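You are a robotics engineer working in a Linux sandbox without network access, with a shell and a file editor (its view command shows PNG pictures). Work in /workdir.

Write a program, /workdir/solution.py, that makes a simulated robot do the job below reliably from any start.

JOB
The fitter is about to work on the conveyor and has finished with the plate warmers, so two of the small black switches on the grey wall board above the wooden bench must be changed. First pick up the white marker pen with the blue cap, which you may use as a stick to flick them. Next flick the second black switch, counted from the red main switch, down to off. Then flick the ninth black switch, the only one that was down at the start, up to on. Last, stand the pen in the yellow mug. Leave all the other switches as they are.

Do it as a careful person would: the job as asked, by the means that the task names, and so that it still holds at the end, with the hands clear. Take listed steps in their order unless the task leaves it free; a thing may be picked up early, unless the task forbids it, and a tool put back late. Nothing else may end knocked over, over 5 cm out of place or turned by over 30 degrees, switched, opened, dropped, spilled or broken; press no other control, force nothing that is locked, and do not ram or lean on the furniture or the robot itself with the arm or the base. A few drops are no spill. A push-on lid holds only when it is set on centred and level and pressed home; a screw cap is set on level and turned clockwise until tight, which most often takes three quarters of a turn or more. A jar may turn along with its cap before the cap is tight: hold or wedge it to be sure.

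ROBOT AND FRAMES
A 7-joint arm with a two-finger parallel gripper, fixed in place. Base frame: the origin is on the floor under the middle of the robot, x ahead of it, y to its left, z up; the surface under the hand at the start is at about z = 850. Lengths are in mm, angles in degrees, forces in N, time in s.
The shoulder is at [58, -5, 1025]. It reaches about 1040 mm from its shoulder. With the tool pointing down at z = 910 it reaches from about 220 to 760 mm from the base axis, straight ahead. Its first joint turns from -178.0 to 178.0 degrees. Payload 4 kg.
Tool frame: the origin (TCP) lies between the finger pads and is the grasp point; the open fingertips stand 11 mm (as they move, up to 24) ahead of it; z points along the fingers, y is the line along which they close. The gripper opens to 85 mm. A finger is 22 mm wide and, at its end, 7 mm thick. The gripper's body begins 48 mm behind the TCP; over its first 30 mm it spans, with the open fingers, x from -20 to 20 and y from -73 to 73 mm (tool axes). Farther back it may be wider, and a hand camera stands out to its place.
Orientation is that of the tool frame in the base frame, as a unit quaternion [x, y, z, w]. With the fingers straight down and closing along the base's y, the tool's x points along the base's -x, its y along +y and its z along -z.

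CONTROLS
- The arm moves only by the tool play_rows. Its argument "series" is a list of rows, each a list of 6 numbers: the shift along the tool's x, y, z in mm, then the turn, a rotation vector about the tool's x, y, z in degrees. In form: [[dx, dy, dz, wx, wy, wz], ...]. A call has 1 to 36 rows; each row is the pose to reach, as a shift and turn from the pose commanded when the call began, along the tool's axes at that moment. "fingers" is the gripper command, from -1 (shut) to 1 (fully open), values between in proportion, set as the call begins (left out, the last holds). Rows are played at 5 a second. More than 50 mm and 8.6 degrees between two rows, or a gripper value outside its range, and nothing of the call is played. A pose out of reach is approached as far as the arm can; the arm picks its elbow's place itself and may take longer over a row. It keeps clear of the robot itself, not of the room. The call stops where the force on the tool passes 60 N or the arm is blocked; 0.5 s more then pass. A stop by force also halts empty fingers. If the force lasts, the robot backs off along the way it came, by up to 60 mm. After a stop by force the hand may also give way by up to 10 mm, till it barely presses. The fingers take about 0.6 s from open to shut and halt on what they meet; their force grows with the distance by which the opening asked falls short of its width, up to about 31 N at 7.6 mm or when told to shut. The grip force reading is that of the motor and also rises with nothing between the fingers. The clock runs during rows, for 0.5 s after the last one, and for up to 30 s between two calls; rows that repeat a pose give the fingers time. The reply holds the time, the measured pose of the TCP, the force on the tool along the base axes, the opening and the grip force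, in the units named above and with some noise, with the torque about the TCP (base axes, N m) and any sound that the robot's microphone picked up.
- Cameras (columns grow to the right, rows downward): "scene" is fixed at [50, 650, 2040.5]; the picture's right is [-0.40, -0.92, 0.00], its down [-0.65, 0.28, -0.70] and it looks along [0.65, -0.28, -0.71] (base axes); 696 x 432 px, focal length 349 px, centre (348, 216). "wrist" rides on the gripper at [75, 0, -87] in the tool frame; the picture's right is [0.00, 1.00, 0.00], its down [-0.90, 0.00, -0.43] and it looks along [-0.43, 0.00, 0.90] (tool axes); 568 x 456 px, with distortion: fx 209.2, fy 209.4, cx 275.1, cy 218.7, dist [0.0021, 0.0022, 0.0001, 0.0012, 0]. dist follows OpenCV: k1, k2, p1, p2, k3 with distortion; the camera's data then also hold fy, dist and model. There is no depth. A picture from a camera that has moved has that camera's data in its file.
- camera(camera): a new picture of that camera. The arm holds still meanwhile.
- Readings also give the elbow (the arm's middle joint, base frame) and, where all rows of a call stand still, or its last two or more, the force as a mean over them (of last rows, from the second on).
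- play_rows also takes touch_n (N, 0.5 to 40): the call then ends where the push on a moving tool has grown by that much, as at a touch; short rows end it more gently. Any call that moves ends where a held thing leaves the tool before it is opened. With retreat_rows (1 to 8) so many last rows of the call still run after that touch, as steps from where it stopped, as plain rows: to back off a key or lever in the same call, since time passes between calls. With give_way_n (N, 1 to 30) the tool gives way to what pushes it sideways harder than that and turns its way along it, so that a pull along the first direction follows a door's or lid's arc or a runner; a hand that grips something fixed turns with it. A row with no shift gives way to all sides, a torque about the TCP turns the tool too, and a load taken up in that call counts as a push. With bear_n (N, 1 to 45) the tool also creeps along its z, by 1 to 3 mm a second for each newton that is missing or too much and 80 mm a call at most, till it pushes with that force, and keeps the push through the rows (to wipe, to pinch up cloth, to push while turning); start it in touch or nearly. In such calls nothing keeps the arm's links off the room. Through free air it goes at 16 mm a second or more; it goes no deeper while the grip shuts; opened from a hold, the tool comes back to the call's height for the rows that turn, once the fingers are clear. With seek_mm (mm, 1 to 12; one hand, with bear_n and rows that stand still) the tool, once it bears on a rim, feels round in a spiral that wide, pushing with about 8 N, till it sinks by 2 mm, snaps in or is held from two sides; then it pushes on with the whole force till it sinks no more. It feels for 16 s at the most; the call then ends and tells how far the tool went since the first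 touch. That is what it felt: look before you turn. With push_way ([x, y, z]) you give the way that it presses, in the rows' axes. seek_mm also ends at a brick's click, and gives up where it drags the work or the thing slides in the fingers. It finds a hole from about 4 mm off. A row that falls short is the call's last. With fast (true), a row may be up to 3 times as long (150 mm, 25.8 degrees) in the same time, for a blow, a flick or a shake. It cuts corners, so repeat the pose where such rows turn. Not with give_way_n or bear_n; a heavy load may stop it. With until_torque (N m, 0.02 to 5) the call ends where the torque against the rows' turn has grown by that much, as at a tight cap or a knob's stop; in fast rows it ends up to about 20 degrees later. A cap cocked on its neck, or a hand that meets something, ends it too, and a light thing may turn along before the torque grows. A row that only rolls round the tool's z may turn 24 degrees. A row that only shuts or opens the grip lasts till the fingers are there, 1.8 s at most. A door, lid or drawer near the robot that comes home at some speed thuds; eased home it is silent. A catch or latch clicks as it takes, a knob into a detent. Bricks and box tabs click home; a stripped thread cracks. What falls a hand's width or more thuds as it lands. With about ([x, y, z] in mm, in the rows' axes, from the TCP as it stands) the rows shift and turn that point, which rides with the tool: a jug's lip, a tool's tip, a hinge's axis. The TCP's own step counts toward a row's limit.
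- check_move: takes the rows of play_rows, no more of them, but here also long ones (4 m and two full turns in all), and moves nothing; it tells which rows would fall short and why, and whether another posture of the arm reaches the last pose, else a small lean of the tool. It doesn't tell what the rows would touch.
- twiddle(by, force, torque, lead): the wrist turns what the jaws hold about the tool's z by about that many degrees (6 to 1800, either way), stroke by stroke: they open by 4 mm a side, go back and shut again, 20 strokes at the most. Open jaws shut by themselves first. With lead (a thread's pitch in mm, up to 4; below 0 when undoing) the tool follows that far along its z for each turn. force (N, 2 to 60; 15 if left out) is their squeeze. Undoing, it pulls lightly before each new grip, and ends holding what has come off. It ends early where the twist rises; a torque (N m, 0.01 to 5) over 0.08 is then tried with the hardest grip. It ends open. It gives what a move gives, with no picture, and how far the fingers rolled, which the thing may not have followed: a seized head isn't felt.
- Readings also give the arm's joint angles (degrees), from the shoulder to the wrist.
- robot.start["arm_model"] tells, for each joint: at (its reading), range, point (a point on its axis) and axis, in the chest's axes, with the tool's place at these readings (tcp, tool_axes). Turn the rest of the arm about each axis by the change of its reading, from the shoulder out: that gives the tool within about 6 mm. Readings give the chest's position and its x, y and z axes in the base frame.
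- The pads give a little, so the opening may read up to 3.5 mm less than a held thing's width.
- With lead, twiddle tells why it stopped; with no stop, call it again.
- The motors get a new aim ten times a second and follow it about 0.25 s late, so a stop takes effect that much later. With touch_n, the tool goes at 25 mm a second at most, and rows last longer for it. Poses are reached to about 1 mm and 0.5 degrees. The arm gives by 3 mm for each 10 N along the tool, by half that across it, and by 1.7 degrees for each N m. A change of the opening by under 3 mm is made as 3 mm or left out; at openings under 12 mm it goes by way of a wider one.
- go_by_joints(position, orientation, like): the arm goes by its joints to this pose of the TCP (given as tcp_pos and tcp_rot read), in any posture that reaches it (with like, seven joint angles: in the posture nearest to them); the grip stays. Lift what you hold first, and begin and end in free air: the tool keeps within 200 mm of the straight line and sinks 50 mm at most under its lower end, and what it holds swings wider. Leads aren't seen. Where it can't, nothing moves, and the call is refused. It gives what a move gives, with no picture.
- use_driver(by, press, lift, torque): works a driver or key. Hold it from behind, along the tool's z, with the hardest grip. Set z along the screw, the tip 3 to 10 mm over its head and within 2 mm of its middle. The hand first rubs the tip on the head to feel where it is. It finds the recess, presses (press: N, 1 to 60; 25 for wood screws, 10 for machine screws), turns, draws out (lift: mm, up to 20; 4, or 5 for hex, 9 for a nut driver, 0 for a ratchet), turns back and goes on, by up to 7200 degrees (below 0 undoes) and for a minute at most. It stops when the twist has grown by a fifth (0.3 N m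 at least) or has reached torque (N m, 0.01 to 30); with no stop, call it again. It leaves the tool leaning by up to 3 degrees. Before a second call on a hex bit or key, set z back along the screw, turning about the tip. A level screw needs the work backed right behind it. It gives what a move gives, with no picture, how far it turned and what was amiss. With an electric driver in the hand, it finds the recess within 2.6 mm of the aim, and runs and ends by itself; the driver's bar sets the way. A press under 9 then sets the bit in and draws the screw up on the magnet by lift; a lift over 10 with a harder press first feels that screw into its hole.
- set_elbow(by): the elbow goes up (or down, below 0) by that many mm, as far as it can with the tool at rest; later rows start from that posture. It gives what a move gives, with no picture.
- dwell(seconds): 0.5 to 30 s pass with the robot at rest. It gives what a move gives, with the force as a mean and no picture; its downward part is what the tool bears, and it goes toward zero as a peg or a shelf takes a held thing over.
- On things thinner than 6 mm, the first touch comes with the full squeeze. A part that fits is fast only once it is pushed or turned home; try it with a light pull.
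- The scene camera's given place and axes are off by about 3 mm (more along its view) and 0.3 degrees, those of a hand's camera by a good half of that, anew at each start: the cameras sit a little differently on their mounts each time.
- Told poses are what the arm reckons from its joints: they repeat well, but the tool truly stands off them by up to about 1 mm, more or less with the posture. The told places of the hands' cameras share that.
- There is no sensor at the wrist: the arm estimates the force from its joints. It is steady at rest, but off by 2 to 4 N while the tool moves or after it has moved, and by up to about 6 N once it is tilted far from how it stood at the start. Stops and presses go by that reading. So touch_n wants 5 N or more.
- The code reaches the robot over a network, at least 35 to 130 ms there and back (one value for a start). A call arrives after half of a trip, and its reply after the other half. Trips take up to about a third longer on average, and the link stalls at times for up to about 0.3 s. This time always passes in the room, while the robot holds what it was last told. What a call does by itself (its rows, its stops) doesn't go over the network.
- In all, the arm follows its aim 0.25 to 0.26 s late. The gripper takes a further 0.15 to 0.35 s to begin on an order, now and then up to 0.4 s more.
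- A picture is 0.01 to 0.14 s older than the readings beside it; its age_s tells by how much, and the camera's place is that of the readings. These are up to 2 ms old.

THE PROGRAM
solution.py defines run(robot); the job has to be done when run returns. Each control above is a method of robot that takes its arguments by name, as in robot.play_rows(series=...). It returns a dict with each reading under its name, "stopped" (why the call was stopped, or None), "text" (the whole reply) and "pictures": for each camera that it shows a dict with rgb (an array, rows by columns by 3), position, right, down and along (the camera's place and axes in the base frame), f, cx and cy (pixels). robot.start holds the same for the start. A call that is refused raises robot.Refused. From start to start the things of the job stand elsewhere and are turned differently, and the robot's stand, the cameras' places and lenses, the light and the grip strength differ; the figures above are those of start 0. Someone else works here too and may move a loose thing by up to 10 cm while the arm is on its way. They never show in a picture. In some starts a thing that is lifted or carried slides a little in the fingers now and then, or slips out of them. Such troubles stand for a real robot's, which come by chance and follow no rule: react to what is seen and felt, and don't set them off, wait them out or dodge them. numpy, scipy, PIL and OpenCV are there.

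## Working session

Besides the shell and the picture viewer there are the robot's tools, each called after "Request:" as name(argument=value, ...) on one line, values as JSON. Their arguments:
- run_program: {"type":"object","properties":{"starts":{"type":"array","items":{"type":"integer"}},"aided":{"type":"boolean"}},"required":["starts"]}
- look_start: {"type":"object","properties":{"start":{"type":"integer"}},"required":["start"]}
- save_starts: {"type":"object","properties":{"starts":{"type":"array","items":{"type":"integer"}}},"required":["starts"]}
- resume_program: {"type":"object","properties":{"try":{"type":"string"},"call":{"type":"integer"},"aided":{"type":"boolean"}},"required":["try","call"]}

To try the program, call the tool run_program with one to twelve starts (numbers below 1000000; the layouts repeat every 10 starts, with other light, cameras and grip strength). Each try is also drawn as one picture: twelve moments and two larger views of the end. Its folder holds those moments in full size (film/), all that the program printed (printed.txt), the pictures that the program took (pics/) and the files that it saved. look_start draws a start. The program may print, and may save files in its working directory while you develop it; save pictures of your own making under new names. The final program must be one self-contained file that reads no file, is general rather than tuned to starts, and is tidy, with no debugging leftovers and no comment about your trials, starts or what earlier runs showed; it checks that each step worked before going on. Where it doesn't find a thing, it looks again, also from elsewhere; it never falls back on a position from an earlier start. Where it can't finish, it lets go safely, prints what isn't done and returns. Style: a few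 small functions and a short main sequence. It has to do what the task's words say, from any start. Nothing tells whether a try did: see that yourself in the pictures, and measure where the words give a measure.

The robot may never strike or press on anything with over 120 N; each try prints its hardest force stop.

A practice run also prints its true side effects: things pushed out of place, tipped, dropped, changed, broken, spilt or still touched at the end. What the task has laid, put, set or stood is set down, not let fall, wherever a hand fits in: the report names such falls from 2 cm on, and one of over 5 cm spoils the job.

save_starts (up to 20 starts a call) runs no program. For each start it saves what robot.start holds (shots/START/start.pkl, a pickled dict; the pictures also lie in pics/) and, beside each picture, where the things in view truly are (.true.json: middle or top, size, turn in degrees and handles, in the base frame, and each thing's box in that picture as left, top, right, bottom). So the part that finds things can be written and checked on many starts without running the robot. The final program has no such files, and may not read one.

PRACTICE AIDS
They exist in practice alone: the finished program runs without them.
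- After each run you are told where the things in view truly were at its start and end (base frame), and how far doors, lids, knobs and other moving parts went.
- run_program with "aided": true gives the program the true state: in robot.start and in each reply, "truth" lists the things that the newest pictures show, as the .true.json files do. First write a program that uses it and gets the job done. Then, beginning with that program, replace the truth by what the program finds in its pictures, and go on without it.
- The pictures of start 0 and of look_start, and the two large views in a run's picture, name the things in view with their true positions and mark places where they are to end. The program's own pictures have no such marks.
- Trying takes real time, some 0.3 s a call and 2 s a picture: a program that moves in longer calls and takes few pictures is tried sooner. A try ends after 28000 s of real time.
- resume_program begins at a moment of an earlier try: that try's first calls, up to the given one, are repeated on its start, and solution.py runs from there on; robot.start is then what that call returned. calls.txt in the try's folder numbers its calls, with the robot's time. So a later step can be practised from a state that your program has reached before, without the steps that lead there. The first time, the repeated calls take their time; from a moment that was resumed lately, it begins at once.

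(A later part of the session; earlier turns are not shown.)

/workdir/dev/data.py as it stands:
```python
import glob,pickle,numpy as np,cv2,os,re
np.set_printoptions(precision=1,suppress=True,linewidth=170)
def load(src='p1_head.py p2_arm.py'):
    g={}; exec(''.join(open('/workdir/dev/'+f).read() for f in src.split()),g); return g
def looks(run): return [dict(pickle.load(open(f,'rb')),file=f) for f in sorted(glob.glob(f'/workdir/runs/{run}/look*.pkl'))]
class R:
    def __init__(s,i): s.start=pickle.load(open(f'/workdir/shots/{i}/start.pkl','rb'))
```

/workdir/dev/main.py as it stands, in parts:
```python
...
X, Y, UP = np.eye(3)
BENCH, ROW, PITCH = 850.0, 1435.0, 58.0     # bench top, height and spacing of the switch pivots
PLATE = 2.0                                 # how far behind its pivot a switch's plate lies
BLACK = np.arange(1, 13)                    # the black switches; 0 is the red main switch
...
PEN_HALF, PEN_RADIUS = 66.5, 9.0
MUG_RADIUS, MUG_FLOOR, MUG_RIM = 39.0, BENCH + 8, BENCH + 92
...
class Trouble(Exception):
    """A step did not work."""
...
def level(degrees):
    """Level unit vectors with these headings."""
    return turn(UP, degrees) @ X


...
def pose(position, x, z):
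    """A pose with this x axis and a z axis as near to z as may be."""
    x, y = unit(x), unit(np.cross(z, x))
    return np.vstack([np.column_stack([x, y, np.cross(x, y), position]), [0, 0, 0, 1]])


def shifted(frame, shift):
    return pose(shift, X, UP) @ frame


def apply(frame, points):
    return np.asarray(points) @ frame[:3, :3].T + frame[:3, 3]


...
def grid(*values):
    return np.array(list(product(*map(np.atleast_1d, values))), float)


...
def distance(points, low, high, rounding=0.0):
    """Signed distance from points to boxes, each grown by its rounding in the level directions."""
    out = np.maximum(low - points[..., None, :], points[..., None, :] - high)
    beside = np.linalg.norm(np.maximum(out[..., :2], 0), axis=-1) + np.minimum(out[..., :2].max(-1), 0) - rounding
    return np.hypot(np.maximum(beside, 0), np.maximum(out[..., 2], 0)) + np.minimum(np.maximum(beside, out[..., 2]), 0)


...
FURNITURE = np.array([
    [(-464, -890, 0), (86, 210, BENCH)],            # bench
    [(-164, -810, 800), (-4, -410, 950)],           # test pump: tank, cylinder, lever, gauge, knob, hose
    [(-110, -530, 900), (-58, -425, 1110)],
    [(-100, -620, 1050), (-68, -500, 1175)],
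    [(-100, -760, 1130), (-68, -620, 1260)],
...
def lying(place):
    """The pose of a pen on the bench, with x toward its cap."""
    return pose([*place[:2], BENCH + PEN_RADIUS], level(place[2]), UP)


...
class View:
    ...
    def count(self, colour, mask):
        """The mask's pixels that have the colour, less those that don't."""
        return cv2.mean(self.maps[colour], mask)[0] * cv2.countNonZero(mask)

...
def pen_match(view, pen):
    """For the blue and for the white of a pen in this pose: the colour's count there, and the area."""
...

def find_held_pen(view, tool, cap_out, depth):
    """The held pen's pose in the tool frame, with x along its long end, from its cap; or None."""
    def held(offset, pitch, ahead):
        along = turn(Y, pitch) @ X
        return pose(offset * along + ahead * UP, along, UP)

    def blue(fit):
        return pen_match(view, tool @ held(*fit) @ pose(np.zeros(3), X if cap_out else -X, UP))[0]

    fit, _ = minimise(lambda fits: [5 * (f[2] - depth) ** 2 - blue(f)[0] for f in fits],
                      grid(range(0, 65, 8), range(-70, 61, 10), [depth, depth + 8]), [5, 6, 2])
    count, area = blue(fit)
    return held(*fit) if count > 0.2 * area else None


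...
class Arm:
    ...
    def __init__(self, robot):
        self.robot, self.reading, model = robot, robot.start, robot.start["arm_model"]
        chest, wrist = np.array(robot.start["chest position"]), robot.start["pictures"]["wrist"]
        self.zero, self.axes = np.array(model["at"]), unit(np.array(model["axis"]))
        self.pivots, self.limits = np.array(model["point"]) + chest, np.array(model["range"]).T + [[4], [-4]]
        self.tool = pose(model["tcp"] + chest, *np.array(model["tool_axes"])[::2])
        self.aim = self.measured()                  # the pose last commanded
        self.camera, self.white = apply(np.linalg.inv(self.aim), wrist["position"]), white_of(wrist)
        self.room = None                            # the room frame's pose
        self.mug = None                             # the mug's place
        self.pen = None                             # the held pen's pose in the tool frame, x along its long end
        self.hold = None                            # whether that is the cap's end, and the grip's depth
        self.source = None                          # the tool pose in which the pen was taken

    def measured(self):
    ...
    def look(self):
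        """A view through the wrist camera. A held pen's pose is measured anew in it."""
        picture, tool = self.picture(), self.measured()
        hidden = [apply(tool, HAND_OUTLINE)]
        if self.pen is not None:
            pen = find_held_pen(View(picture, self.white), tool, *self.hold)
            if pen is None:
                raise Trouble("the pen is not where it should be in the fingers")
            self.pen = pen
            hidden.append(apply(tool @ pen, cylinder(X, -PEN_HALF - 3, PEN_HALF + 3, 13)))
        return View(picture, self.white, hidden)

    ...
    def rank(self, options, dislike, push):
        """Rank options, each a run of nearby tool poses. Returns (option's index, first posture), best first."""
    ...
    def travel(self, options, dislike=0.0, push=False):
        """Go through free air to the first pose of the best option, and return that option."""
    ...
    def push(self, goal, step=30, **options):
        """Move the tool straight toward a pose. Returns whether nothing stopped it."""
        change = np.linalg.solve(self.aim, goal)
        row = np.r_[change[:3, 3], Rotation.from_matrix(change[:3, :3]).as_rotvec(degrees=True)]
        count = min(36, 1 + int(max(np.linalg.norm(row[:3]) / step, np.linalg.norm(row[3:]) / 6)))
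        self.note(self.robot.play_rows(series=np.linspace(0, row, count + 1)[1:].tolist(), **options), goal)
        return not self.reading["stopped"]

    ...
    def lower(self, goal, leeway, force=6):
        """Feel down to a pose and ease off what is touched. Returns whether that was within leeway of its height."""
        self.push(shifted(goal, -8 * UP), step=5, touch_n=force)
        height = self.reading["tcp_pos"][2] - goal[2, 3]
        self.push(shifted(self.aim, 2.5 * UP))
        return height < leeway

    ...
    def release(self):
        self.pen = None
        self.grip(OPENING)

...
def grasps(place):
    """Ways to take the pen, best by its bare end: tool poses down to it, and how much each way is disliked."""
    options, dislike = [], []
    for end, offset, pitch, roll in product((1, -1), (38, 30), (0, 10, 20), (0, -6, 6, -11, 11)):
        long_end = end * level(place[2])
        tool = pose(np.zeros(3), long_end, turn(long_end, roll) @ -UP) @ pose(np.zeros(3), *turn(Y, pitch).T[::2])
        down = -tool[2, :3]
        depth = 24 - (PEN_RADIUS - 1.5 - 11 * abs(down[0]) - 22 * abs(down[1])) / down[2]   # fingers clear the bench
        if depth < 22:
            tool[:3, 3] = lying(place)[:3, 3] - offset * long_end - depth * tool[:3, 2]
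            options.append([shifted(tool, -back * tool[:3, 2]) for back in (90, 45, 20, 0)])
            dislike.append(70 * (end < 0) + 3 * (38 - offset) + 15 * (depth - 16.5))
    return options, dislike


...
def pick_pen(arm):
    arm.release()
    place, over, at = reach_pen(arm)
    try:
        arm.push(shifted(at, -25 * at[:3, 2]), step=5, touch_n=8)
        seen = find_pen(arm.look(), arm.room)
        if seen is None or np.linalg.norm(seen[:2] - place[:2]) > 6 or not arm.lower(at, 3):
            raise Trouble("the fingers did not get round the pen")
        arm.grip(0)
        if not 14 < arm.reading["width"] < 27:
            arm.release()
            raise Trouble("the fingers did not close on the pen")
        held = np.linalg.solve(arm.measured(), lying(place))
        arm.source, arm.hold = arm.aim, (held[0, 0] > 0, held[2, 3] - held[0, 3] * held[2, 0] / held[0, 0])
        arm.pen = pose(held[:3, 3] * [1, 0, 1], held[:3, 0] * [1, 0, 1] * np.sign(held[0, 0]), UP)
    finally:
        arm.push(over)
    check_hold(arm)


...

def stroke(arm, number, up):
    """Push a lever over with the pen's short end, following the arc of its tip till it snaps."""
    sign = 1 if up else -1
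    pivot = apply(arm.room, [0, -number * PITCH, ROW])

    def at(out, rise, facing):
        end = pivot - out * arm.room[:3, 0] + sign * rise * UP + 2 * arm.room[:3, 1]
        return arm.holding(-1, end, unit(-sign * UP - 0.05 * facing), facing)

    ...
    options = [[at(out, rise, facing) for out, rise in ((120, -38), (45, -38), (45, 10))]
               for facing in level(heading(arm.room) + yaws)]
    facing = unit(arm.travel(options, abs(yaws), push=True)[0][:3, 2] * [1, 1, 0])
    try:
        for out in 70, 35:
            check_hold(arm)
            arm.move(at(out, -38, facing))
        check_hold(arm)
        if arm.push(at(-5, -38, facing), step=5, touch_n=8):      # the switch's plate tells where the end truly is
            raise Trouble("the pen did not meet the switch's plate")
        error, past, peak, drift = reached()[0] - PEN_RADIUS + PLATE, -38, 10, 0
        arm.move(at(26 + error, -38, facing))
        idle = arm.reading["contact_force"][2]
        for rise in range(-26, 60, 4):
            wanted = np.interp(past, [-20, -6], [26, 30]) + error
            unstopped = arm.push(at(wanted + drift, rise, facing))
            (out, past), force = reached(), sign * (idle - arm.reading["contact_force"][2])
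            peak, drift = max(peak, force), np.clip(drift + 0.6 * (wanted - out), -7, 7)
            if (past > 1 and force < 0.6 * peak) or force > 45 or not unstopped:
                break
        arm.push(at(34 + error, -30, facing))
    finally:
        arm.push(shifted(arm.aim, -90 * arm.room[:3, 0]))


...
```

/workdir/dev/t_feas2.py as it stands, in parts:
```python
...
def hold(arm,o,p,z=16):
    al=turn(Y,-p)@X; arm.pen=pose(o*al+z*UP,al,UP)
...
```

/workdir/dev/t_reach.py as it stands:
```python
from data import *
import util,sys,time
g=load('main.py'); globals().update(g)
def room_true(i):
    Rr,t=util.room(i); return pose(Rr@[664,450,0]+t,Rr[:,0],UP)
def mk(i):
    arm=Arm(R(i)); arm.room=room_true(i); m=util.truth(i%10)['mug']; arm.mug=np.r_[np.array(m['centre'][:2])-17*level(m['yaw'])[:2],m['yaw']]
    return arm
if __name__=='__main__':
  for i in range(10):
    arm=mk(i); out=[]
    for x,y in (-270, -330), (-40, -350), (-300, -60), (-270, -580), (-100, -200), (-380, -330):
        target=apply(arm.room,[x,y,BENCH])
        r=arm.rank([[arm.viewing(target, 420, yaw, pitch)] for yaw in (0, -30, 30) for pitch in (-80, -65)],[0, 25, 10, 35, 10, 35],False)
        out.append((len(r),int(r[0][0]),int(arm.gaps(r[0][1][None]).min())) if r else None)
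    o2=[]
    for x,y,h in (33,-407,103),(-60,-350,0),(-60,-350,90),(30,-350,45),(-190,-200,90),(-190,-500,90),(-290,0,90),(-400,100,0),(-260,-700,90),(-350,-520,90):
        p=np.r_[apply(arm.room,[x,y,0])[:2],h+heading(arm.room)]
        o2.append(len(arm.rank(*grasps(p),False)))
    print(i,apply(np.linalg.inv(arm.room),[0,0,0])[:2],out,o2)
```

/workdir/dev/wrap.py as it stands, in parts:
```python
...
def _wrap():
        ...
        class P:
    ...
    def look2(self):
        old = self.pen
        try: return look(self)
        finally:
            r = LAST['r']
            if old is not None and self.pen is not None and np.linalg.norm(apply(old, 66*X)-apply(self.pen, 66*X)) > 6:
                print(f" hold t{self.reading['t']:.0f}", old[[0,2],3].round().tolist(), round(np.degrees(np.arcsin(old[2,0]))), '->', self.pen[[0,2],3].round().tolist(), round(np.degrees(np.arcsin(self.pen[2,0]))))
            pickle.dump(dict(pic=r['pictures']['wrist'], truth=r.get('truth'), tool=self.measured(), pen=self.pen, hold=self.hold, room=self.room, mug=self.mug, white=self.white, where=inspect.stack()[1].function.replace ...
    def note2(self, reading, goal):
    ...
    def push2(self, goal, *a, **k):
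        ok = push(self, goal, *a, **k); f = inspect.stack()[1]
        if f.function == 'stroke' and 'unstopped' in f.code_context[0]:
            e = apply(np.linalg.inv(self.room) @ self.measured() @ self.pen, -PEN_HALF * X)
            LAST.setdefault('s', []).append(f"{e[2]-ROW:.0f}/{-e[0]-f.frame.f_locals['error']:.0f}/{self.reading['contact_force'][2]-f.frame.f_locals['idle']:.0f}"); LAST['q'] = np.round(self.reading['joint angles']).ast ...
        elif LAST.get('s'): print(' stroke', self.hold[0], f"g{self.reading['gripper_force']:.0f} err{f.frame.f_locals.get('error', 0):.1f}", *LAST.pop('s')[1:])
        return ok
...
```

View /workdir/dev/m3.png

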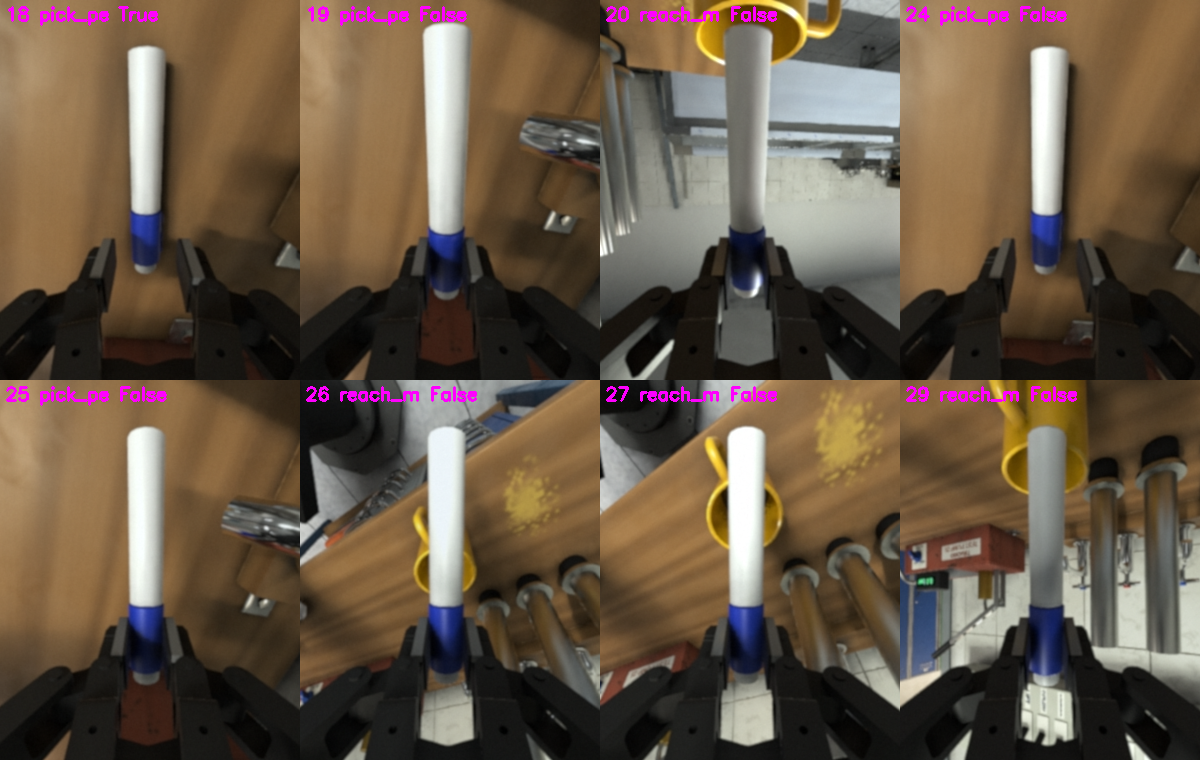

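```bash
cd /workdir/dev; cp main.py old/main_b.py; python3 - <<'E'
s=open('main.py').read()
def rep(a,b):
    global s
    assert s.count(a)==1,a
    s=s.replace(a,b)
rep("PLATE = 2.0 ","PLATE = 6.5 ")
rep("at(-5, -38, facing), step=5","at(-16, -38, facing), step=5")
rep("[26, 30]) + error","[26, 32]) + error")
rep("arm.push(at(34 + error, -30, facing))","arm.push(at(36 + error, -30, facing))")
rep('''def find_held_pen(view, tool, cap_out, depth):
    """The held pen's pose in the tool frame, with x along its long end, from its cap; or None."""''','''def find_held_pen(view, tool, depth):
    """The pose in the tool frame of a pen gripped by its bare end at about this depth, from its cap; or None."""''')
rep("pen_match(view, tool @ held(*fit) @ pose(np.zeros(3), X if cap_out else -X, UP))[0]","pen_match(view, tool @ held(*fit))[0]")
rep('''        self.hold = None                            # whether that is the cap's end, and the grip's depth
        self.source = None                          # the tool pose in which the pen was taken
''','''        self.depth = None                           # how far ahead of the TCP the pen was gripped
''')
rep("tool, *self.hold)","tool, self.depth)")
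rep('''    """Ways to take the pen, best by its bare end: tool poses down to it, and how much each way is disliked."""''','''    """Ways to take the pen, best near its bare end: tool poses down to it, and how much each way is disliked."""''')
rep("product((1, -1), (38, 30), (0, 10, 20), (0, -6, 6, -11, 11))","product((1, -1), (38, 31, 52, 8), (0, 10, 20), (0, -6, 6, -11, 11))")
rep("dislike.append(70 * (end < 0) + 3 * (38 - offset) + 15 * (depth - 16.5))","dislike.append(300 * (end < 0 or abs(offset - 38) > 10) + 3 * abs(offset - 38) + 15 * (depth - 16.5))")
a=s.index("        arm.source, arm.hold = arm.aim"); b=s.index("def stroke(")
s=s[:a]+'''        arm.depth = held[2, 3] - held[0, 3] * held[2, 0] / held[0, 0]
        arm.pen = pose(held[:3, 3] * [1, 0, 1], held[:3, 0] * [1, 0, 1] * np.sign(held[0, 0]), UP)
    finally:
        arm.push(over)
    if held[0, 0] < 0:
        raise Trouble("only the pen's cap was within reach")
    check_hold(arm)


def check_hold(arm):
    """Measure how the pen sits in the fingers, and make sure that it is fit to push with."""
    arm.look()
    (along, _, droop), middle = arm.pen[:3, 0], arm.pen[0, 3]
    if not (-0.2 < droop < 0.5 and 18 < middle / along < PEN_HALF - 17):
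        raise Trouble("the pen sits badly in the fingers")


def lay_pen_down(arm):
    """Lay the pen where the bench is most open, trailing its low end so that the bench turns it level."""
    spots = grid(range(-340, -200, 30), range(-480, -100, 30), BENCH + PEN_RADIUS)
    space = np.minimum(distance(spots, FURNITURE[1:, 0], FURNITURE[1:, 1]).min(1),
                       np.linalg.norm(apply(arm.room, spots)[:, :2] - arm.mug[:2], axis=1) - 2 * MUG_RADIUS)
    middle, trail = apply(arm.room, spots[space.argmax()]), 90 if arm.pen[2, 0] > -0.15 else -20
    over, _, at = arm.travel([
        [pose(middle + 16 * UP - arm.pen[0, 3] * along + share * (110 * UP + trail * along), along, -UP)
         for share in (1, 0.5, 0)] for along in level(np.arange(0, 360, 20))])
    if arm.lower(at, 30, force=15):
        arm.release()
    arm.push(shifted(arm.aim, (over[2, 3] - arm.aim[2, 3]) * UP))


'''+s[b:]
open('main.py','w').write(s)
w=open('wrap.py').read()
w=w.replace("hold=self.hold","hold=(True, self.depth)").replace("' stroke', self.hold[0],","' stroke',")
open('wrap.py','w').write(w)
E
awk 'length>120' main.py
cat > t_feas3.py <<'E'
from t_reach import *
import sys
rg=np.random.default_rng(1)
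i=int(sys.argv[1]); arm=mk(i); rows={}
for x in range(-430,70,50):
    row=''
    for y in range(170,-860,-50):
        c=' '
        for _ in range(6):
            at=np.r_[apply(arm.room,[x,y,0])[:2],rg.uniform(0,360)]; P=apply(lying(at),np.outer(np.linspace(-66,66,7),X))
            q=apply(np.linalg.inv(arm.room),P)
            if distance(q,FURNITURE[1:,0],FURNITURE[1:,1]).min()>10 and np.linalg.norm(P[:,:2]-arm.mug[:2],axis=1).min()>50:
                o,d=grasps(at); r=arm.rank(o,d,False); c='X' if not r else ('f' if d[r[0][0]]>250 else '.'); break
        row+=c
    print(str(x).rjust(5),row)
E
(python3 t_feas3.py 0 > a.txt & python3 t_feas3.py 3 > b.txt; wait); paste a.txt b.txt
```

```text
 -430 ............      ...	 -430 .... f......      ...
 -380 .........f..       ..	 -380 ...f  f.....      ...
 -330 ........f .....      	 -330 .f.f  f.......       
 -280 ff XX f.  f....f     	 -280 ff  X  f........ X   
 -230 X      Xf f.......f  	 -230 X      f...........  
 -180 XXXX  X.f...  X      	 -180 XXX XXXf...f     X   
 -130 XXXXXXXXXf..         	 -130 XXXXXXXXXf.f         
  -80 XXXXXXX  ..X         	  -80 XXX XXXXX..          
  -30           ff        X	  -30           fX         
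   20           .Xf XXX   X	   20           ..XX  X  XX
```

```bash
cd /workdir/dev && wc main.py wrap.py && cat main.py
```

```text
  813  5044 39985 main.py
   41   240  2667 wrap.py
  854  5284 42652 total
"""Take the marker, flick the 2nd black switch down and the 9th up with it, stand it in the mug.

The pen is gripped crosswise near one end. At the board it is held upright, so that its short end
pushes each switch along the pen's axis; its long end goes into the mug.
The room frame has its origin on the floor under the main switch's pivot: x into the wall, y to
the left, z up. It is measured anew on each run. Lengths are in mm, angles in degrees.
A "place" is x, y and a heading in the base frame; a "pose" is a 4 x 4 matrix.
"""
from itertools import product

import cv2
import numpy as np
from scipy.ndimage import map_coordinates
from scipy.spatial.transform import Rotation

X, Y, UP = np.eye(3)
BENCH, ROW, PITCH = 850.0, 1435.0, 58.0     # bench top, height and spacing of the switch pivots
PLATE = 6.5                                 # how far behind its pivot a switch's plate lies
BLACK = np.arange(1, 13)                    # the black switches; 0 is the red main switch
TO_OFF, TO_ON = 2, 9
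PEN_HALF, PEN_RADIUS = 66.5, 9.0
MUG_RADIUS, MUG_FLOOR, MUG_RIM = 39.0, BENCH + 8, BENCH + 92
OPENING = 38.0                              # of the empty hand
rng = np.random.default_rng(0)


class Trouble(Exception):
    """A step did not work."""


# ---------------------------------------------------------------- geometry

def unit(v):
    return v / np.linalg.norm(v, axis=-1, keepdims=True)


def turn(axis, degrees):
    return Rotation.from_rotvec(np.multiply.outer(degrees, axis), degrees=True).as_matrix()


def level(degrees):
    """Level unit vectors with these headings."""
    return turn(UP, degrees) @ X


def heading(frame):
    return np.degrees(np.arctan2(frame[1, 0], frame[0, 0]))


def pose(position, x, z):
    """A pose with this x axis and a z axis as near to z as may be."""
    x, y = unit(x), unit(np.cross(z, x))
    return np.vstack([np.column_stack([x, y, np.cross(x, y), position]), [0, 0, 0, 1]])


def shifted(frame, shift):
    return pose(shift, X, UP) @ frame


def apply(frame, points):
    return np.asarray(points) @ frame[:3, :3].T + frame[:3, 3]


def placed(places, points):
    """The points of a model, moved to each of these places."""
    return points @ turn(UP, places[..., 2]).swapaxes(-1, -2) + places[..., None, :] * [1, 1, 0]


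def grid(*values):
    return np.array(list(product(*map(np.atleast_1d, values))), float)


def cylinder(axis, start, end, radius):
    """Corners round both ends of a cylinder along the x or z axis."""
    ring = turn(axis, np.arange(0, 360, 15)) @ (radius * Y)
    return np.vstack([ring + start * axis, ring + end * axis])


def distance(points, low, high, rounding=0.0):
    """Signed distance from points to boxes, each grown by its rounding in the level directions."""
    out = np.maximum(low - points[..., None, :], points[..., None, :] - high)
    beside = np.linalg.norm(np.maximum(out[..., :2], 0), axis=-1) + np.minimum(out[..., :2].max(-1), 0) - rounding
    return np.hypot(np.maximum(beside, 0), np.maximum(out[..., 2], 0)) + np.minimum(np.maximum(beside, out[..., 2]), 0)


def minimise(cost, guesses, spread, rounds=14, size=40):
    """Random search that narrows round the best guess. Returns the best guess and its cost."""
    for k in range(rounds + 1):
        costs = np.array(cost(guesses))
        order = np.argsort(costs)
        best = guesses[order[0]]
        middle = guesses[order[:5]].mean(0) if k else best
        steps = rng.normal(size=(size,) + best.shape) * spread * 0.8 ** k
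        guesses = np.concatenate([[best, middle], best + steps * rng.uniform(0.2, 1, (size,) + (1,) * best.ndim)])
    return best, costs[order[0]]


# ---------------------------------------------------------------- the shapes of things

def levers(numbers, up):
    """The corners of these switches' levers, up or down, in the room frame."""
    return np.array([grid([-32, 0], [-10, 10], [-4.5, 4.5]) @ turn(Y, -30 if on else 30) + [0, -k * PITCH, ROW]
                     for k, on in np.broadcast(numbers, up)])


# Boxes (low corner, high corner) round what the arm keeps clear of: room frame, then base frame.
FURNITURE = np.array([
    [(-464, -890, 0), (86, 210, BENCH)],            # bench
    [(-164, -810, 800), (-4, -410, 950)],           # test pump: tank, cylinder, lever, gauge, knob, hose
    [(-110, -530, 900), (-58, -425, 1110)],
    [(-100, -620, 1050), (-68, -500, 1175)],
    [(-100, -760, 1130), (-68, -620, 1260)],
    [(-160, -765, 900), (-70, -610, 1030)],
    [(-195, -745, 870), (-164, -695, 925)],
    [(-335, -815, 800), (-295, -580, 880)],
    [(-310, -865, 800), (-120, -800, 1010)],
    [(-435, -672, 800), (-373, -426, 868)],         # pliers
    [(-264, -135, 800), (-204, 150, 1120)],         # standpipes
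    [(-52, -270, 800), (25, 170, 895)],             # taps: plinth, bodies, spouts
    [(-50, -248, 800), (20, 150, 1020)],
    [(-142, -228, 905), (-15, 130, 980)],
    [(86, -2000, 0), (300, 2000, 3000)],            # wall
    [(2, -750, 1300), (86, 50, 3000)],              # board and its conduits
    [(-32, -708, 1414), (2, 12, 1456)]], float)     # switches
STAND = np.array([
    [(-80, 155, 700), (-20, 215, 1500)],            # mast and its head
    [(-85, 100, 1480), (60, 260, 1610)],
    [(5, -55, 700), (115, 55, 1060)]], float)       # the arm's own foot

# The hand in the tool frame: as balls (x, y, z, radius), and as the corners of what hides the view.
HAND = np.array([(x, side * y, z, r) for side in (-1, 1) for x, y, z, r in [
    (-5, 21, 16, 7), (5, 21, 16, 7), (0, 22, 0, 12), (0, 30, -16, 13), (0, 40, -30, 13), (0, 48, -48, 12),
    (0, 56, -70, 12), (0, 22, -65, 24), (52, 20, -165, 32)]] + [(0, 0, -100, 42), (0, 0, -140, 45)], float)
HAND_OUTLINE = np.vstack([grid([-12, 12], [-28, 28], 25), grid([-20, 20], [-73, 73], -48)])

PEN_PARTS = [("pale", -PEN_HALF, 17, PEN_RADIUS), ("blue", 17, 57, 10.5), ("pale", 57, PEN_HALF, PEN_RADIUS)]
PEN_PARTS = [(colour, start, end, cylinder(X, start, end, radius)) for colour, start, end, radius in PEN_PARTS]
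MUG_BODY = np.vstack([cylinder(UP, BENCH, BENCH, 33), cylinder(UP, BENCH + 10, MUG_RIM, MUG_RADIUS)])
MUG_HANDLE = [grid([40, 66], [-3, 3], [BENCH + 74, BENCH + 79]), grid([64, 69], [-3, 3], [BENCH + 26, BENCH + 74])]

# What the room looks like: a colour, its weight, points that have it and points beside them that don't.
BENCH_LOOK = [
    ("wood", 3, np.vstack([grid([-440, -350], range(-860, 200, 95), BENCH),
                           grid(range(-260, 20, 90), [-350, 190], BENCH)]),
     np.vstack([grid(-540, range(-860, 200, 115), BENCH), grid(range(-440, 70, 100), [-930, 250], BENCH)])),
    ("red", 1, grid([-150, -115], [-425, -465, -505], 950), grid([-230, -100], -300, BENCH)),      # the pump
    ("yellow", 2, grid(6, range(-535, -160, 41), 1565),                                            # the board's sign
     np.vstack([grid(6, range(-535, -160, 123), [1520, 1610]), grid(6, [-570, -130], [1555, 1575])]))]
BOARD_LOOK = [
    ("red", 1, levers([0], True).mean(1), levers([-1, 1], True).mean(1)),
    ("dark", 2, levers(BLACK, BLACK != TO_ON).mean(1),
     np.vstack([levers(BLACK - 0.5, True).mean(1), grid(0, -PITCH * BLACK, ROW + 50)]))]
BOARD_MIDDLE = -5 * PITCH * Y


def room_at(place):
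    """The room frame, given the place of the board's middle."""
    return pose(placed(place, -BOARD_MIDDLE[None])[0], level(place[2]), UP)


def lying(place):
    """The pose of a pen on the bench, with x toward its cap."""
    return pose([*place[:2], BENCH + PEN_RADIUS], level(place[2]), UP)


# ---------------------------------------------------------------- seeing

def ramp(value, low, high):
    return np.clip((value - low) / (high - low), 0, 1).astype(np.float32) * 2 - 1


def white_of(picture):
    """A picture's colour cast, from the grey things in it."""
    pixels = picture["rgb"].reshape(-1, 3)[::7] + 1.0
    grey = pixels[(pixels.max(1) < 250) & (pixels.min(1) > 35) & (pixels[:, 0] < 1.55 * pixels[:, 2])]
    return np.median(grey / grey.mean(1, keepdims=True), axis=0) if len(grey) else np.ones(3)


class View:
    """A picture as maps of the colours that matter: 1 where a pixel has one, -1 where not, 0 where hidden."""

    def __init__(self, picture, white, hidden=()):
        lens = np.array([[picture["f"], 0, picture["cx"]], [0, picture.get("fy", picture["f"]), picture["cy"]], UP])
        self.eye, self.shape = np.array(picture["position"]), picture["rgb"].shape[:2]
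        self.projection = lens @ [picture[axis] for axis in ("right", "down", "along")]
        straighten = cv2.initUndistortRectifyMap(lens, np.array(picture.get("dist", np.zeros(5))), None, lens,
                                                 self.shape[::-1], cv2.CV_32F)
        rgb = cv2.remap(picture["rgb"], *straighten, cv2.INTER_LINEAR, borderMode=cv2.BORDER_REPLICATE)
        r, g, b = cv2.split(np.log(cv2.GaussianBlur(rgb / white, (0, 0), 0.6) + 6).astype(np.float32))
        shade = cv2.morphologyEx(g, cv2.MORPH_CLOSE, np.ones((41, 41))) - g
        clear = 1 - self.outline(*hidden)
        self.maps = {"blue": ramp(b - g, 0.15, 0.55),
                     "pale": np.minimum(ramp(abs(r - b), 0.55, 0.25), ramp(g, 3.9, 4.4)),
                     "yellow": clear * ramp(g - b - abs(r - g), 0.27, 0.57),
                     "red": clear * ramp(r - 2 * g + b, 0.1, 0.4),
                     "wood": clear * ramp(np.minimum(r - b, 3 * (g - b)), 0.2, 0.45),
                     "dark": clear * ramp(shade, 0.55, 1.15)}

    def pixels(self, points):
        local = (points - self.eye) @ self.projection.T
        return np.clip(local[..., :2] / np.maximum(local[..., 2:], 0.01), -2000, 2000)

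    def sample(self, colour, points, blur):
        smooth = cv2.GaussianBlur(self.maps[colour], (0, 0), blur)
        return map_coordinates(smooth, np.moveaxis(self.pixels(points)[..., ::-1], -1, 0), order=1)

    def outline(self, *solids):
        """The mask of convex solids, each given by its corners."""
        mask = np.zeros(self.shape, np.uint8)
        for corners in solids:
            cv2.fillConvexPoly(mask, cv2.convexHull((16 * self.pixels(corners)).astype(np.int32)), 1, shift=4)
        return mask

    def count(self, colour, mask):
        """The mask's pixels that have the colour, less those that don't."""
        return cv2.mean(self.maps[colour], mask)[0] * cv2.countNonZero(mask)

    def share(self, colour, corners):
        """That count for a solid, over the whole of its outline: 1 if all of it shows in the colour."""
        area = cv2.contourArea(cv2.convexHull(self.pixels(corners).astype(np.float32)))
        return self.count(colour, self.outline(corners)) / (area + 1)

    def spots(self, colour, height):
        """Where the patches of a colour lie if they are at this height, largest first."""
        _, _, sizes, middles = cv2.connectedComponentsWithStats((self.maps[colour] > 0).astype(np.uint8))
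        order = [1 + k for k in np.argsort(-sizes[1:, 4]) if sizes[1 + k, 4] > 15]
        rays = np.column_stack([middles[order], np.ones(len(order))]) @ np.linalg.inv(self.projection).T
        rays = rays[rays[:, 2] < 0]
        return self.eye + rays * (height - self.eye[2]) / rays[:, 2:]


def likeness(views, look, places, blur):
    """How well the views agree with a look, for each place of the board's middle."""
    return sum(sign * weight / 2 * view.sample(colour, placed(places, points - BOARD_MIDDLE), blur).mean(-1)
               for view in views for colour, weight, *both in look for sign, points in zip((1, -1), both))


def find_room(views):
    """The room frame, roughly, from the bench, the pump and the board; or None."""
    for wood in (spot for view in views for spot in view.spots("wood", BENCH)[:2]):
        guesses = grid(range(-300, 301, 50), range(-300, 301, 50), range(0, 360, 5))
        guesses[:, :2] += (wood + 250 * level(guesses[:, 2]))[:, :2]
        place, _ = minimise(lambda p: -likeness(views, BENCH_LOOK, p, 5), guesses, [60, 60, 6], 10, 120)
        place, cost = minimise(lambda p: -likeness(views, BENCH_LOOK + BOARD_LOOK, p, 1.5), place[None],
                               [40, 40, 4], 15, 120)
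        if -cost > 4 + len(views):
            return room_at(place)
    return None


def find_board(view, room):
    """The room frame, exactly, from the row of switches seen from near; None unless they count out right."""
    offsets = grid(range(-70, 71, 7), range(-70, 71, 7), range(-6, 7, 2))
    guesses = [*apply(room, BOARD_MIDDLE)[:2], heading(room)] + offsets
    place, _ = minimise(lambda p: -likeness([view], BOARD_LOOK, p, 4), guesses, [6, 6, 1.5], 8, 120)
    row = levers(BLACK, BLACK != TO_ON)
    fit, _ = minimise(lambda fits: [-view.count("dark", view.outline(*apply(room_at(f[:3]), row + f[3] * UP)))
                                    for f in fits], np.r_[place, 0][None], [5, 3, 1, 3], size=60)
    room = room_at(fit[:3])
    red = view.share("red", apply(room, levers([0], True)[0]))
    return room if red > 0 and all(switch_is(view, room, k, k != TO_ON) for k in range(1, TO_ON + 1)) else None


def switch_is(view, room, number, up):
    """Whether the view shows this switch up, or down."""
    asked, other = (view.share("dark", corners) for corners in apply(room, levers(number, [up, not up])))
    return asked > max(other + 0.25, 0)


def bench_spots(view, room, colour, height):
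    """The largest patches of a colour that lie over the bench, outside the pump."""
    spots = view.spots(colour, height)
    feet = apply(np.linalg.inv(room), spots) * [1, 1, 0] + BENCH * UP
    bench, pump = distance(feet, FURNITURE[:2, 0], FURNITURE[:2, 1]).T
    return spots[(bench < 15) & (pump > 0)][:4]


def pen_match(view, pen):
    """For the blue and for the white of a pen in this pose: the colour's count there, and the area."""
    abreast = (view.eye - pen[:3, 3]) @ pen[:3, 0]
    masks, nearer = {"blue": 0, "pale": 0}, np.uint8(0)
    for colour, _, _, corners in sorted(PEN_PARTS, key=lambda part: max(part[1] - abreast, abreast - part[2])):
        mask = view.outline(apply(pen, corners))
        masks[colour], nearer = masks[colour] | (mask & ~nearer), nearer | mask
    return np.array([(view.count(colour, mask), cv2.countNonZero(mask) + 1) for colour, mask in masks.items()])


def find_pen(view, room):
    """The place of the pen lying on the bench, or None."""
    for cap in bench_spots(view, room, "blue", BENCH + PEN_RADIUS):
        guesses = grid(*cap[:2], range(0, 360, 5))
        guesses[:, :2] -= 37 * level(guesses[:, 2])[:, :2]
        place, _ = minimise(lambda ps: [-pen_match(view, lying(p))[:, 0].sum() for p in ps], guesses, 3)
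        counts, areas = pen_match(view, lying(place)).T
        if (counts > 0.5 * areas).all() and areas.min() > 50:
            return place
    return None


def find_held_pen(view, tool, depth):
    """The pose in the tool frame of a pen gripped by its bare end at about this depth, from its cap; or None."""
< truncated lines 306-487 >
...   way = self.route(goal)
                if way is not None and self.follow(way):
                    self.move(options[index][0])
                    return options[index]
        raise Trouble("the arm finds no clear way")

    def follow(self, way):
        """Go along a route by the joints. Returns whether its end was reached."""
        for start, end in zip(way, way[1:]):
            steps = np.linspace(start, end, 2 + int(abs(end - start).max() / 45))[1:]
            for joints, tool in zip(steps, self.forward(steps)[0]):
                try:
                    self.note(self.robot.go_by_joints(
                        position=tool[:3, 3].tolist(), like=joints.tolist(),
                        orientation=Rotation.from_matrix(tool[:3, :3]).as_quat().tolist()), tool)
                except self.robot.Refused:
                    return False
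                if self.reading["stopped"]:
                    return False
        return True

    def push(self, goal, step=30, **options):
        """Move the tool straight toward a pose. Returns whether nothing stopped it."""
        change = np.linalg.solve(self.aim, goal)
        row = np.r_[change[:3, 3], Rotation.from_matrix(change[:3, :3]).as_rotvec(degrees=True)]
        count = min(36, 1 + int(max(np.linalg.norm(row[:3]) / step, np.linalg.norm(row[3:]) / 6)))
        self.note(self.robot.play_rows(series=np.linspace(0, row, count + 1)[1:].tolist(), **options), goal)
        return not self.reading["stopped"]

    def move(self, goal):
        """Move the tool straight to a pose through free air."""
        if not self.push(goal) or np.linalg.norm(self.reading["tcp_pos"] - goal[:3, 3]) > 5:
            raise Trouble("the hand did not get where it was sent")

    def lower(self, goal, leeway, force=6):
        """Feel down to a pose and ease off what is touched. Returns whether that was within leeway of its height."""
        self.push(shifted(goal, -8 * UP), step=5, touch_n=force)
        height = self.reading["tcp_pos"][2] - goal[2, 3]
        self.push(shifted(self.aim, 2.5 * UP))
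        return height < leeway

    def grip(self, opening):
        self.note(self.robot.play_rows(series=[[0] * 6] * 6, fingers=opening / 42.5 - 1), self.aim)

    def release(self):
        self.pen = None
        self.grip(OPENING)

    def note(self, reading, goal):
        self.reading = reading
        self.aim = self.measured() if reading["stopped"] else goal
        if self.pen is not None and reading["width"] < 12:
            self.pen = None
            raise Trouble("the pen slipped out of the fingers")

    def holding(self, end, point, direction, facing):
        """The tool pose that puts the pen's long (1) or short (-1) end on a point, the long end along direction."""
        return pose(point - end * PEN_HALF * direction, direction, facing) @ np.linalg.inv(self.pen)

    def viewing(self, target, away, yaw, pitch, roll=0):
        """The tool pose whose camera has the target this far off along the fingers; yaw 0 faces the wall."""
        x, _, z = (turn(UP, heading(self.room) + yaw) @ turn(Y, -pitch) @ turn(X, roll)).T
        tool = pose(np.zeros(3), z, x)
        return shifted(tool, target - away * x - apply(tool, self.camera))


# ---------------------------------------------------------------- the steps

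def survey_room(arm):
    """Find the room roughly; if the first picture won't do, draw the hand in and add more."""
    picture, close = arm.robot.start["pictures"]["scene"], []
    for _ in range(4):
        arm.room = find_room([View(picture, white_of(picture))] + close)
        if arm.room is not None:
            return
        close.append(arm.look())
        arm.move(shifted(arm.aim, 30 * UP - 40 * unit(arm.aim[:3, 3] * [1, 1, 0])))
        picture = arm.picture("scene")
    raise Trouble("the bench and the board are not to be seen")


def survey_board(arm):
    """Measure the row of switches from near."""
    for middle, away in (5, 300), (4.5, 330), (4, 270):
        target = apply(arm.room, [0, -middle * PITCH, ROW])
        arm.travel([[arm.viewing(target, away, 0, pitch)] for pitch in (0, -8, 8)], [0, 5, 5])
        room = find_board(arm.look(), arm.room)
        if room is not None:
            arm.room = room
            return
    raise Trouble("the switches are not to be made out")


def search(arm, find, name):
    """Look over the bench, from one side after another, till a thing is found. Returns its place."""
    for x, y in (-270, -330), (-40, -350), (-300, -60), (-270, -580), (-100, -200), (-380, -330):
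        target = apply(arm.room, [x, y, BENCH])
        arm.travel([[arm.viewing(target, 420, yaw, pitch)] for yaw in (0, -30, 30) for pitch in (-80, -65)],
                   [0, 25, 10, 35, 10, 35])
        place = find(arm.look(), arm.room)
        if place is not None:
            return place
    raise Trouble(f"the {name} is not to be seen on the bench")


def look_into_mug(arm):
    """A view down on the mug, which lies to one side of a held pen in it."""
    rim = np.array([*arm.mug[:2], MUG_RIM])
    arm.travel([[arm.viewing(rim + side * level(heading(arm.room) + yaw + 90), 280, yaw, -75)]
                for yaw in range(-30, 91, 30) for side in (-85, 85)])
    return arm.look()


def measure_mug(arm):
    for _ in range(3):
        if arm.mug is None:
            arm.mug = search(arm, find_mug, "mug")
        arm.mug = find_mug(look_into_mug(arm), arm.room)
        if arm.mug is not None:
            return
    raise Trouble("the mug is not to be made out")


def grasps(place):
    """Ways to take the pen, best near its bare end: tool poses down to it, and how much each way is disliked."""
    options, dislike = [], []
    for end, offset, pitch, roll in product((1, -1), (38, 31, 52, 8), (0, 10, 20), (0, -6, 6, -11, 11)):
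        long_end = end * level(place[2])
        tool = pose(np.zeros(3), long_end, turn(long_end, roll) @ -UP) @ pose(np.zeros(3), *turn(Y, pitch).T[::2])
        down = -tool[2, :3]
        depth = 24 - (PEN_RADIUS - 1.5 - 11 * abs(down[0]) - 22 * abs(down[1])) / down[2]   # fingers clear the bench
        if depth < 22:
            tool[:3, 3] = lying(place)[:3, 3] - offset * long_end - depth * tool[:3, 2]
            options.append([shifted(tool, -back * tool[:3, 2]) for back in (90, 45, 20, 0)])
            dislike.append(300 * (end < 0 or abs(offset - 38) > 10) + 3 * abs(offset - 38) + 15 * (depth - 16.5))
    return options, dislike


def reach_pen(arm):
    """Hover over the pen, anew if it or the mug is moved. Returns its place and the tool poses over and at it."""
    place = search(arm, find_pen, "pen")
    measure_mug(arm)
    for _ in range(4):
        over, _, _, at = arm.travel(*grasps(place))
        view = arm.look()
        seen, mug = find_pen(view, arm.room), find_mug(view, arm.room)
        if mug is not None and np.linalg.norm(mug[:2] - arm.mug[:2]) > 20:
            arm.mug = mug
        elif seen is None:
            place = search(arm, find_pen, "pen")
        elif abs(lying(seen) - lying(place))[:3].dot([60, 0, 0, 1]).max() > 9:
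            place = seen
        else:
            correction = lying(seen) @ np.linalg.inv(lying(place))
            return seen, correction @ over, correction @ at
    raise Trouble("the pen does not lie still")


def pick_pen(arm):
    arm.release()
    place, over, at = reach_pen(arm)
    try:
        arm.push(shifted(at, -25 * at[:3, 2]), step=5, touch_n=8)
        seen = find_pen(arm.look(), arm.room)
        if seen is None or np.linalg.norm(seen[:2] - place[:2]) > 6 or not arm.lower(at, 3):
            raise Trouble("the fingers did not get round the pen")
        arm.grip(0)
        if not 14 < arm.reading["width"] < 27:
            arm.release()
            raise Trouble("the fingers did not close on the pen")
        held = np.linalg.solve(arm.measured(), lying(place))
        arm.depth = held[2, 3] - held[0, 3] * held[2, 0] / held[0, 0]
        arm.pen = pose(held[:3, 3] * [1, 0, 1], held[:3, 0] * [1, 0, 1] * np.sign(held[0, 0]), UP)
    finally:
        arm.push(over)
    if held[0, 0] < 0:
        raise Trouble("only the pen's cap was within reach")
    check_hold(arm)


def check_hold(arm):
    """Measure how the pen sits in the fingers, and make sure that it is fit to push with."""
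    arm.look()
    (along, _, droop), middle = arm.pen[:3, 0], arm.pen[0, 3]
    if not (-0.2 < droop < 0.5 and 18 < middle / along < PEN_HALF - 17):
        raise Trouble("the pen sits badly in the fingers")


def lay_pen_down(arm):
    """Lay the pen where the bench is most open, trailing its low end so that the bench turns it level."""
    spots = grid(range(-340, -200, 30), range(-480, -100, 30), BENCH + PEN_RADIUS)
    space = np.minimum(distance(spots, FURNITURE[1:, 0], FURNITURE[1:, 1]).min(1),
                       np.linalg.norm(apply(arm.room, spots)[:, :2] - arm.mug[:2], axis=1) - 2 * MUG_RADIUS)
    middle, trail = apply(arm.room, spots[space.argmax()]), 90 if arm.pen[2, 0] > -0.15 else -20
    over, _, at = arm.travel([
        [pose(middle + 16 * UP - arm.pen[0, 3] * along + share * (110 * UP + trail * along), along, -UP)
         for share in (1, 0.5, 0)] for along in level(np.arange(0, 360, 20))])
    if arm.lower(at, 30, force=15):
        arm.release()
    arm.push(shifted(arm.aim, (over[2, 3] - arm.aim[2, 3]) * UP))


def stroke(arm, number, up):
    """Push a lever over with the pen's short end, following the arc of its tip till it snaps."""
    sign = 1 if up else -1
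    pivot = apply(arm.room, [0, -number * PITCH, ROW])

    def at(out, rise, facing):
        end = pivot - out * arm.room[:3, 0] + sign * rise * UP + 2 * arm.room[:3, 1]
        return arm.holding(-1, end, unit(-sign * UP - 0.05 * facing), facing)

    def reached():
        end = apply(arm.measured() @ arm.pen, -PEN_HALF * X) - pivot
        return -end @ arm.room[:3, 0], sign * end[2]

    yaws = np.arange(-14, 15, 7)
    options = [[at(out, rise, facing) for out, rise in ((120, -38), (45, -38), (45, 10))]
               for facing in level(heading(arm.room) + yaws)]
    facing = unit(arm.travel(options, abs(yaws), push=True)[0][:3, 2] * [1, 1, 0])
    try:
        for out in 70, 35:
            check_hold(arm)
            arm.move(at(out, -38, facing))
        check_hold(arm)
        if arm.push(at(-16, -38, facing), step=5, touch_n=8):      # the switch's plate tells where the end truly is
            raise Trouble("the pen did not meet the switch's plate")
        error, past, peak, drift = reached()[0] - PEN_RADIUS + PLATE, -38, 10, 0
        arm.move(at(26 + error, -38, facing))
        idle = arm.reading["contact_force"][2]
        for rise in range(-26, 60, 4):
            wanted = np.interp(past, [-20, -6], [26, 32]) + error
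            unstopped = arm.push(at(wanted + drift, rise, facing))
            (out, past), force = reached(), sign * (idle - arm.reading["contact_force"][2])
            peak, drift = max(peak, force), np.clip(drift + 0.6 * (wanted - out), -7, 7)
            if (past > 1 and force < 0.6 * peak) or force > 45 or not unstopped:
                break
        arm.push(at(36 + error, -30, facing))
    finally:
        arm.push(shifted(arm.aim, -90 * arm.room[:3, 0]))


def flick(arm, number, up):
    """Flick a switch till a picture shows it over, and put back a neighbour that went along."""
    for _ in range(3):
        stroke(arm, number, up)
        targets = apply(arm.room, grid(0, -PITCH * (number + np.array([-2, 2])), ROW))
        arm.travel([[arm.viewing(target, 240, 0, 0, roll)] for target in targets for roll in (0, 180)])
        view = arm.look()
        for other in number - 1, number + 1:
            if other not in (TO_OFF, TO_ON) and switch_is(view, arm.room, other, False):
                flick(arm, other, True)
        if switch_is(view, arm.room, number, up):
            return
    raise Trouble(f"switch {number} does not go over")


def placings(arm):
    """Ways to stand the pen in the mug, leaning away from the hand: tool poses, and how much each is disliked."""
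    options, dislike = [], []
    for forward, lean in product(level(np.arange(0, 360, 15)), np.radians([8, 15, 22])):
        foot = [*arm.mug[:2], MUG_FLOOR + 3] - forward * 42 * np.tan(lean)
        at = arm.holding(1, foot, -UP * np.cos(lean) - forward * np.sin(lean), forward)
        options.append([shifted(at, shift) for shift in (120 * UP - 70 * forward, 120 * UP, 60 * UP, 0 * UP,
                                                         -40 * at[:3, 2])])
        dislike.append(2 * abs(np.degrees(lean) - 15))
    return options, dislike


def reach_mug(arm):
    """Bring the pen over the mug, anew if either has shifted. Returns the tool poses over it, at it and off it."""
    for attempt in range(4):
        if attempt:
            measure_mug(arm)
        tip = apply(arm.pen, PEN_HALF * X)
        _, over, _, at, off = arm.travel(*placings(arm))
        if mug_is_at(arm.look(), arm.mug):
            arm.move(over)
            arm.look()
            if np.linalg.norm(apply(arm.pen, PEN_HALF * X) - tip) < 10:
                return over, at, off
    raise Trouble("the pen can't be brought over the mug")


def stand_pen(arm):
    over, at, off = reach_mug(arm)
    try:
        landed = arm.lower(at, 12)
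        sunk = apply(arm.measured() @ arm.pen, cylinder(X, 5, 50, PEN_RADIUS))
        if not landed or View(arm.picture(), arm.white).share("yellow", sunk) < 0:
            raise Trouble("the pen did not reach the mug's floor")
        arm.release()
        arm.move(off)
    finally:
        arm.push(shifted(arm.aim, (over[2, 3] - arm.aim[2, 3]) * UP))
    if not pen_is_in_mug(look_into_mug(arm), arm.mug):
        raise Trouble("the pen is not to be seen in the mug")


def let_go(arm):
    """Lay a held pen down, if that can be done safely."""
    try:
        if arm.pen is not None:
            lay_pen_down(arm)
    except (Trouble, arm.robot.Refused) as trouble:
        print(f"While laying the pen down: {trouble}.")


def run(robot):
    arm = Arm(robot)
    todo = [("flick the second switch down", lambda: flick(arm, TO_OFF, False)),
            ("flick the ninth switch up", lambda: flick(arm, TO_ON, True)),
            ("stand the pen in the mug", lambda: stand_pen(arm))]
    surveyed = False
    for _ in range(12):
        try:
            if not surveyed:
                arm.release()
                survey_room(arm)
                survey_board(arm)
                surveyed = True
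            if arm.pen is None:
                pick_pen(arm)
            while todo:
                todo[0][1]()
                todo.pop(0)
            print("Done: second switch off, ninth switch on, pen in the mug.")
            return
        except (Trouble, robot.Refused) as trouble:
            print(f"Trouble: {trouble}.")
            let_go(arm)
    print("Not done:", "; ".join(name for name, _ in todo))
```

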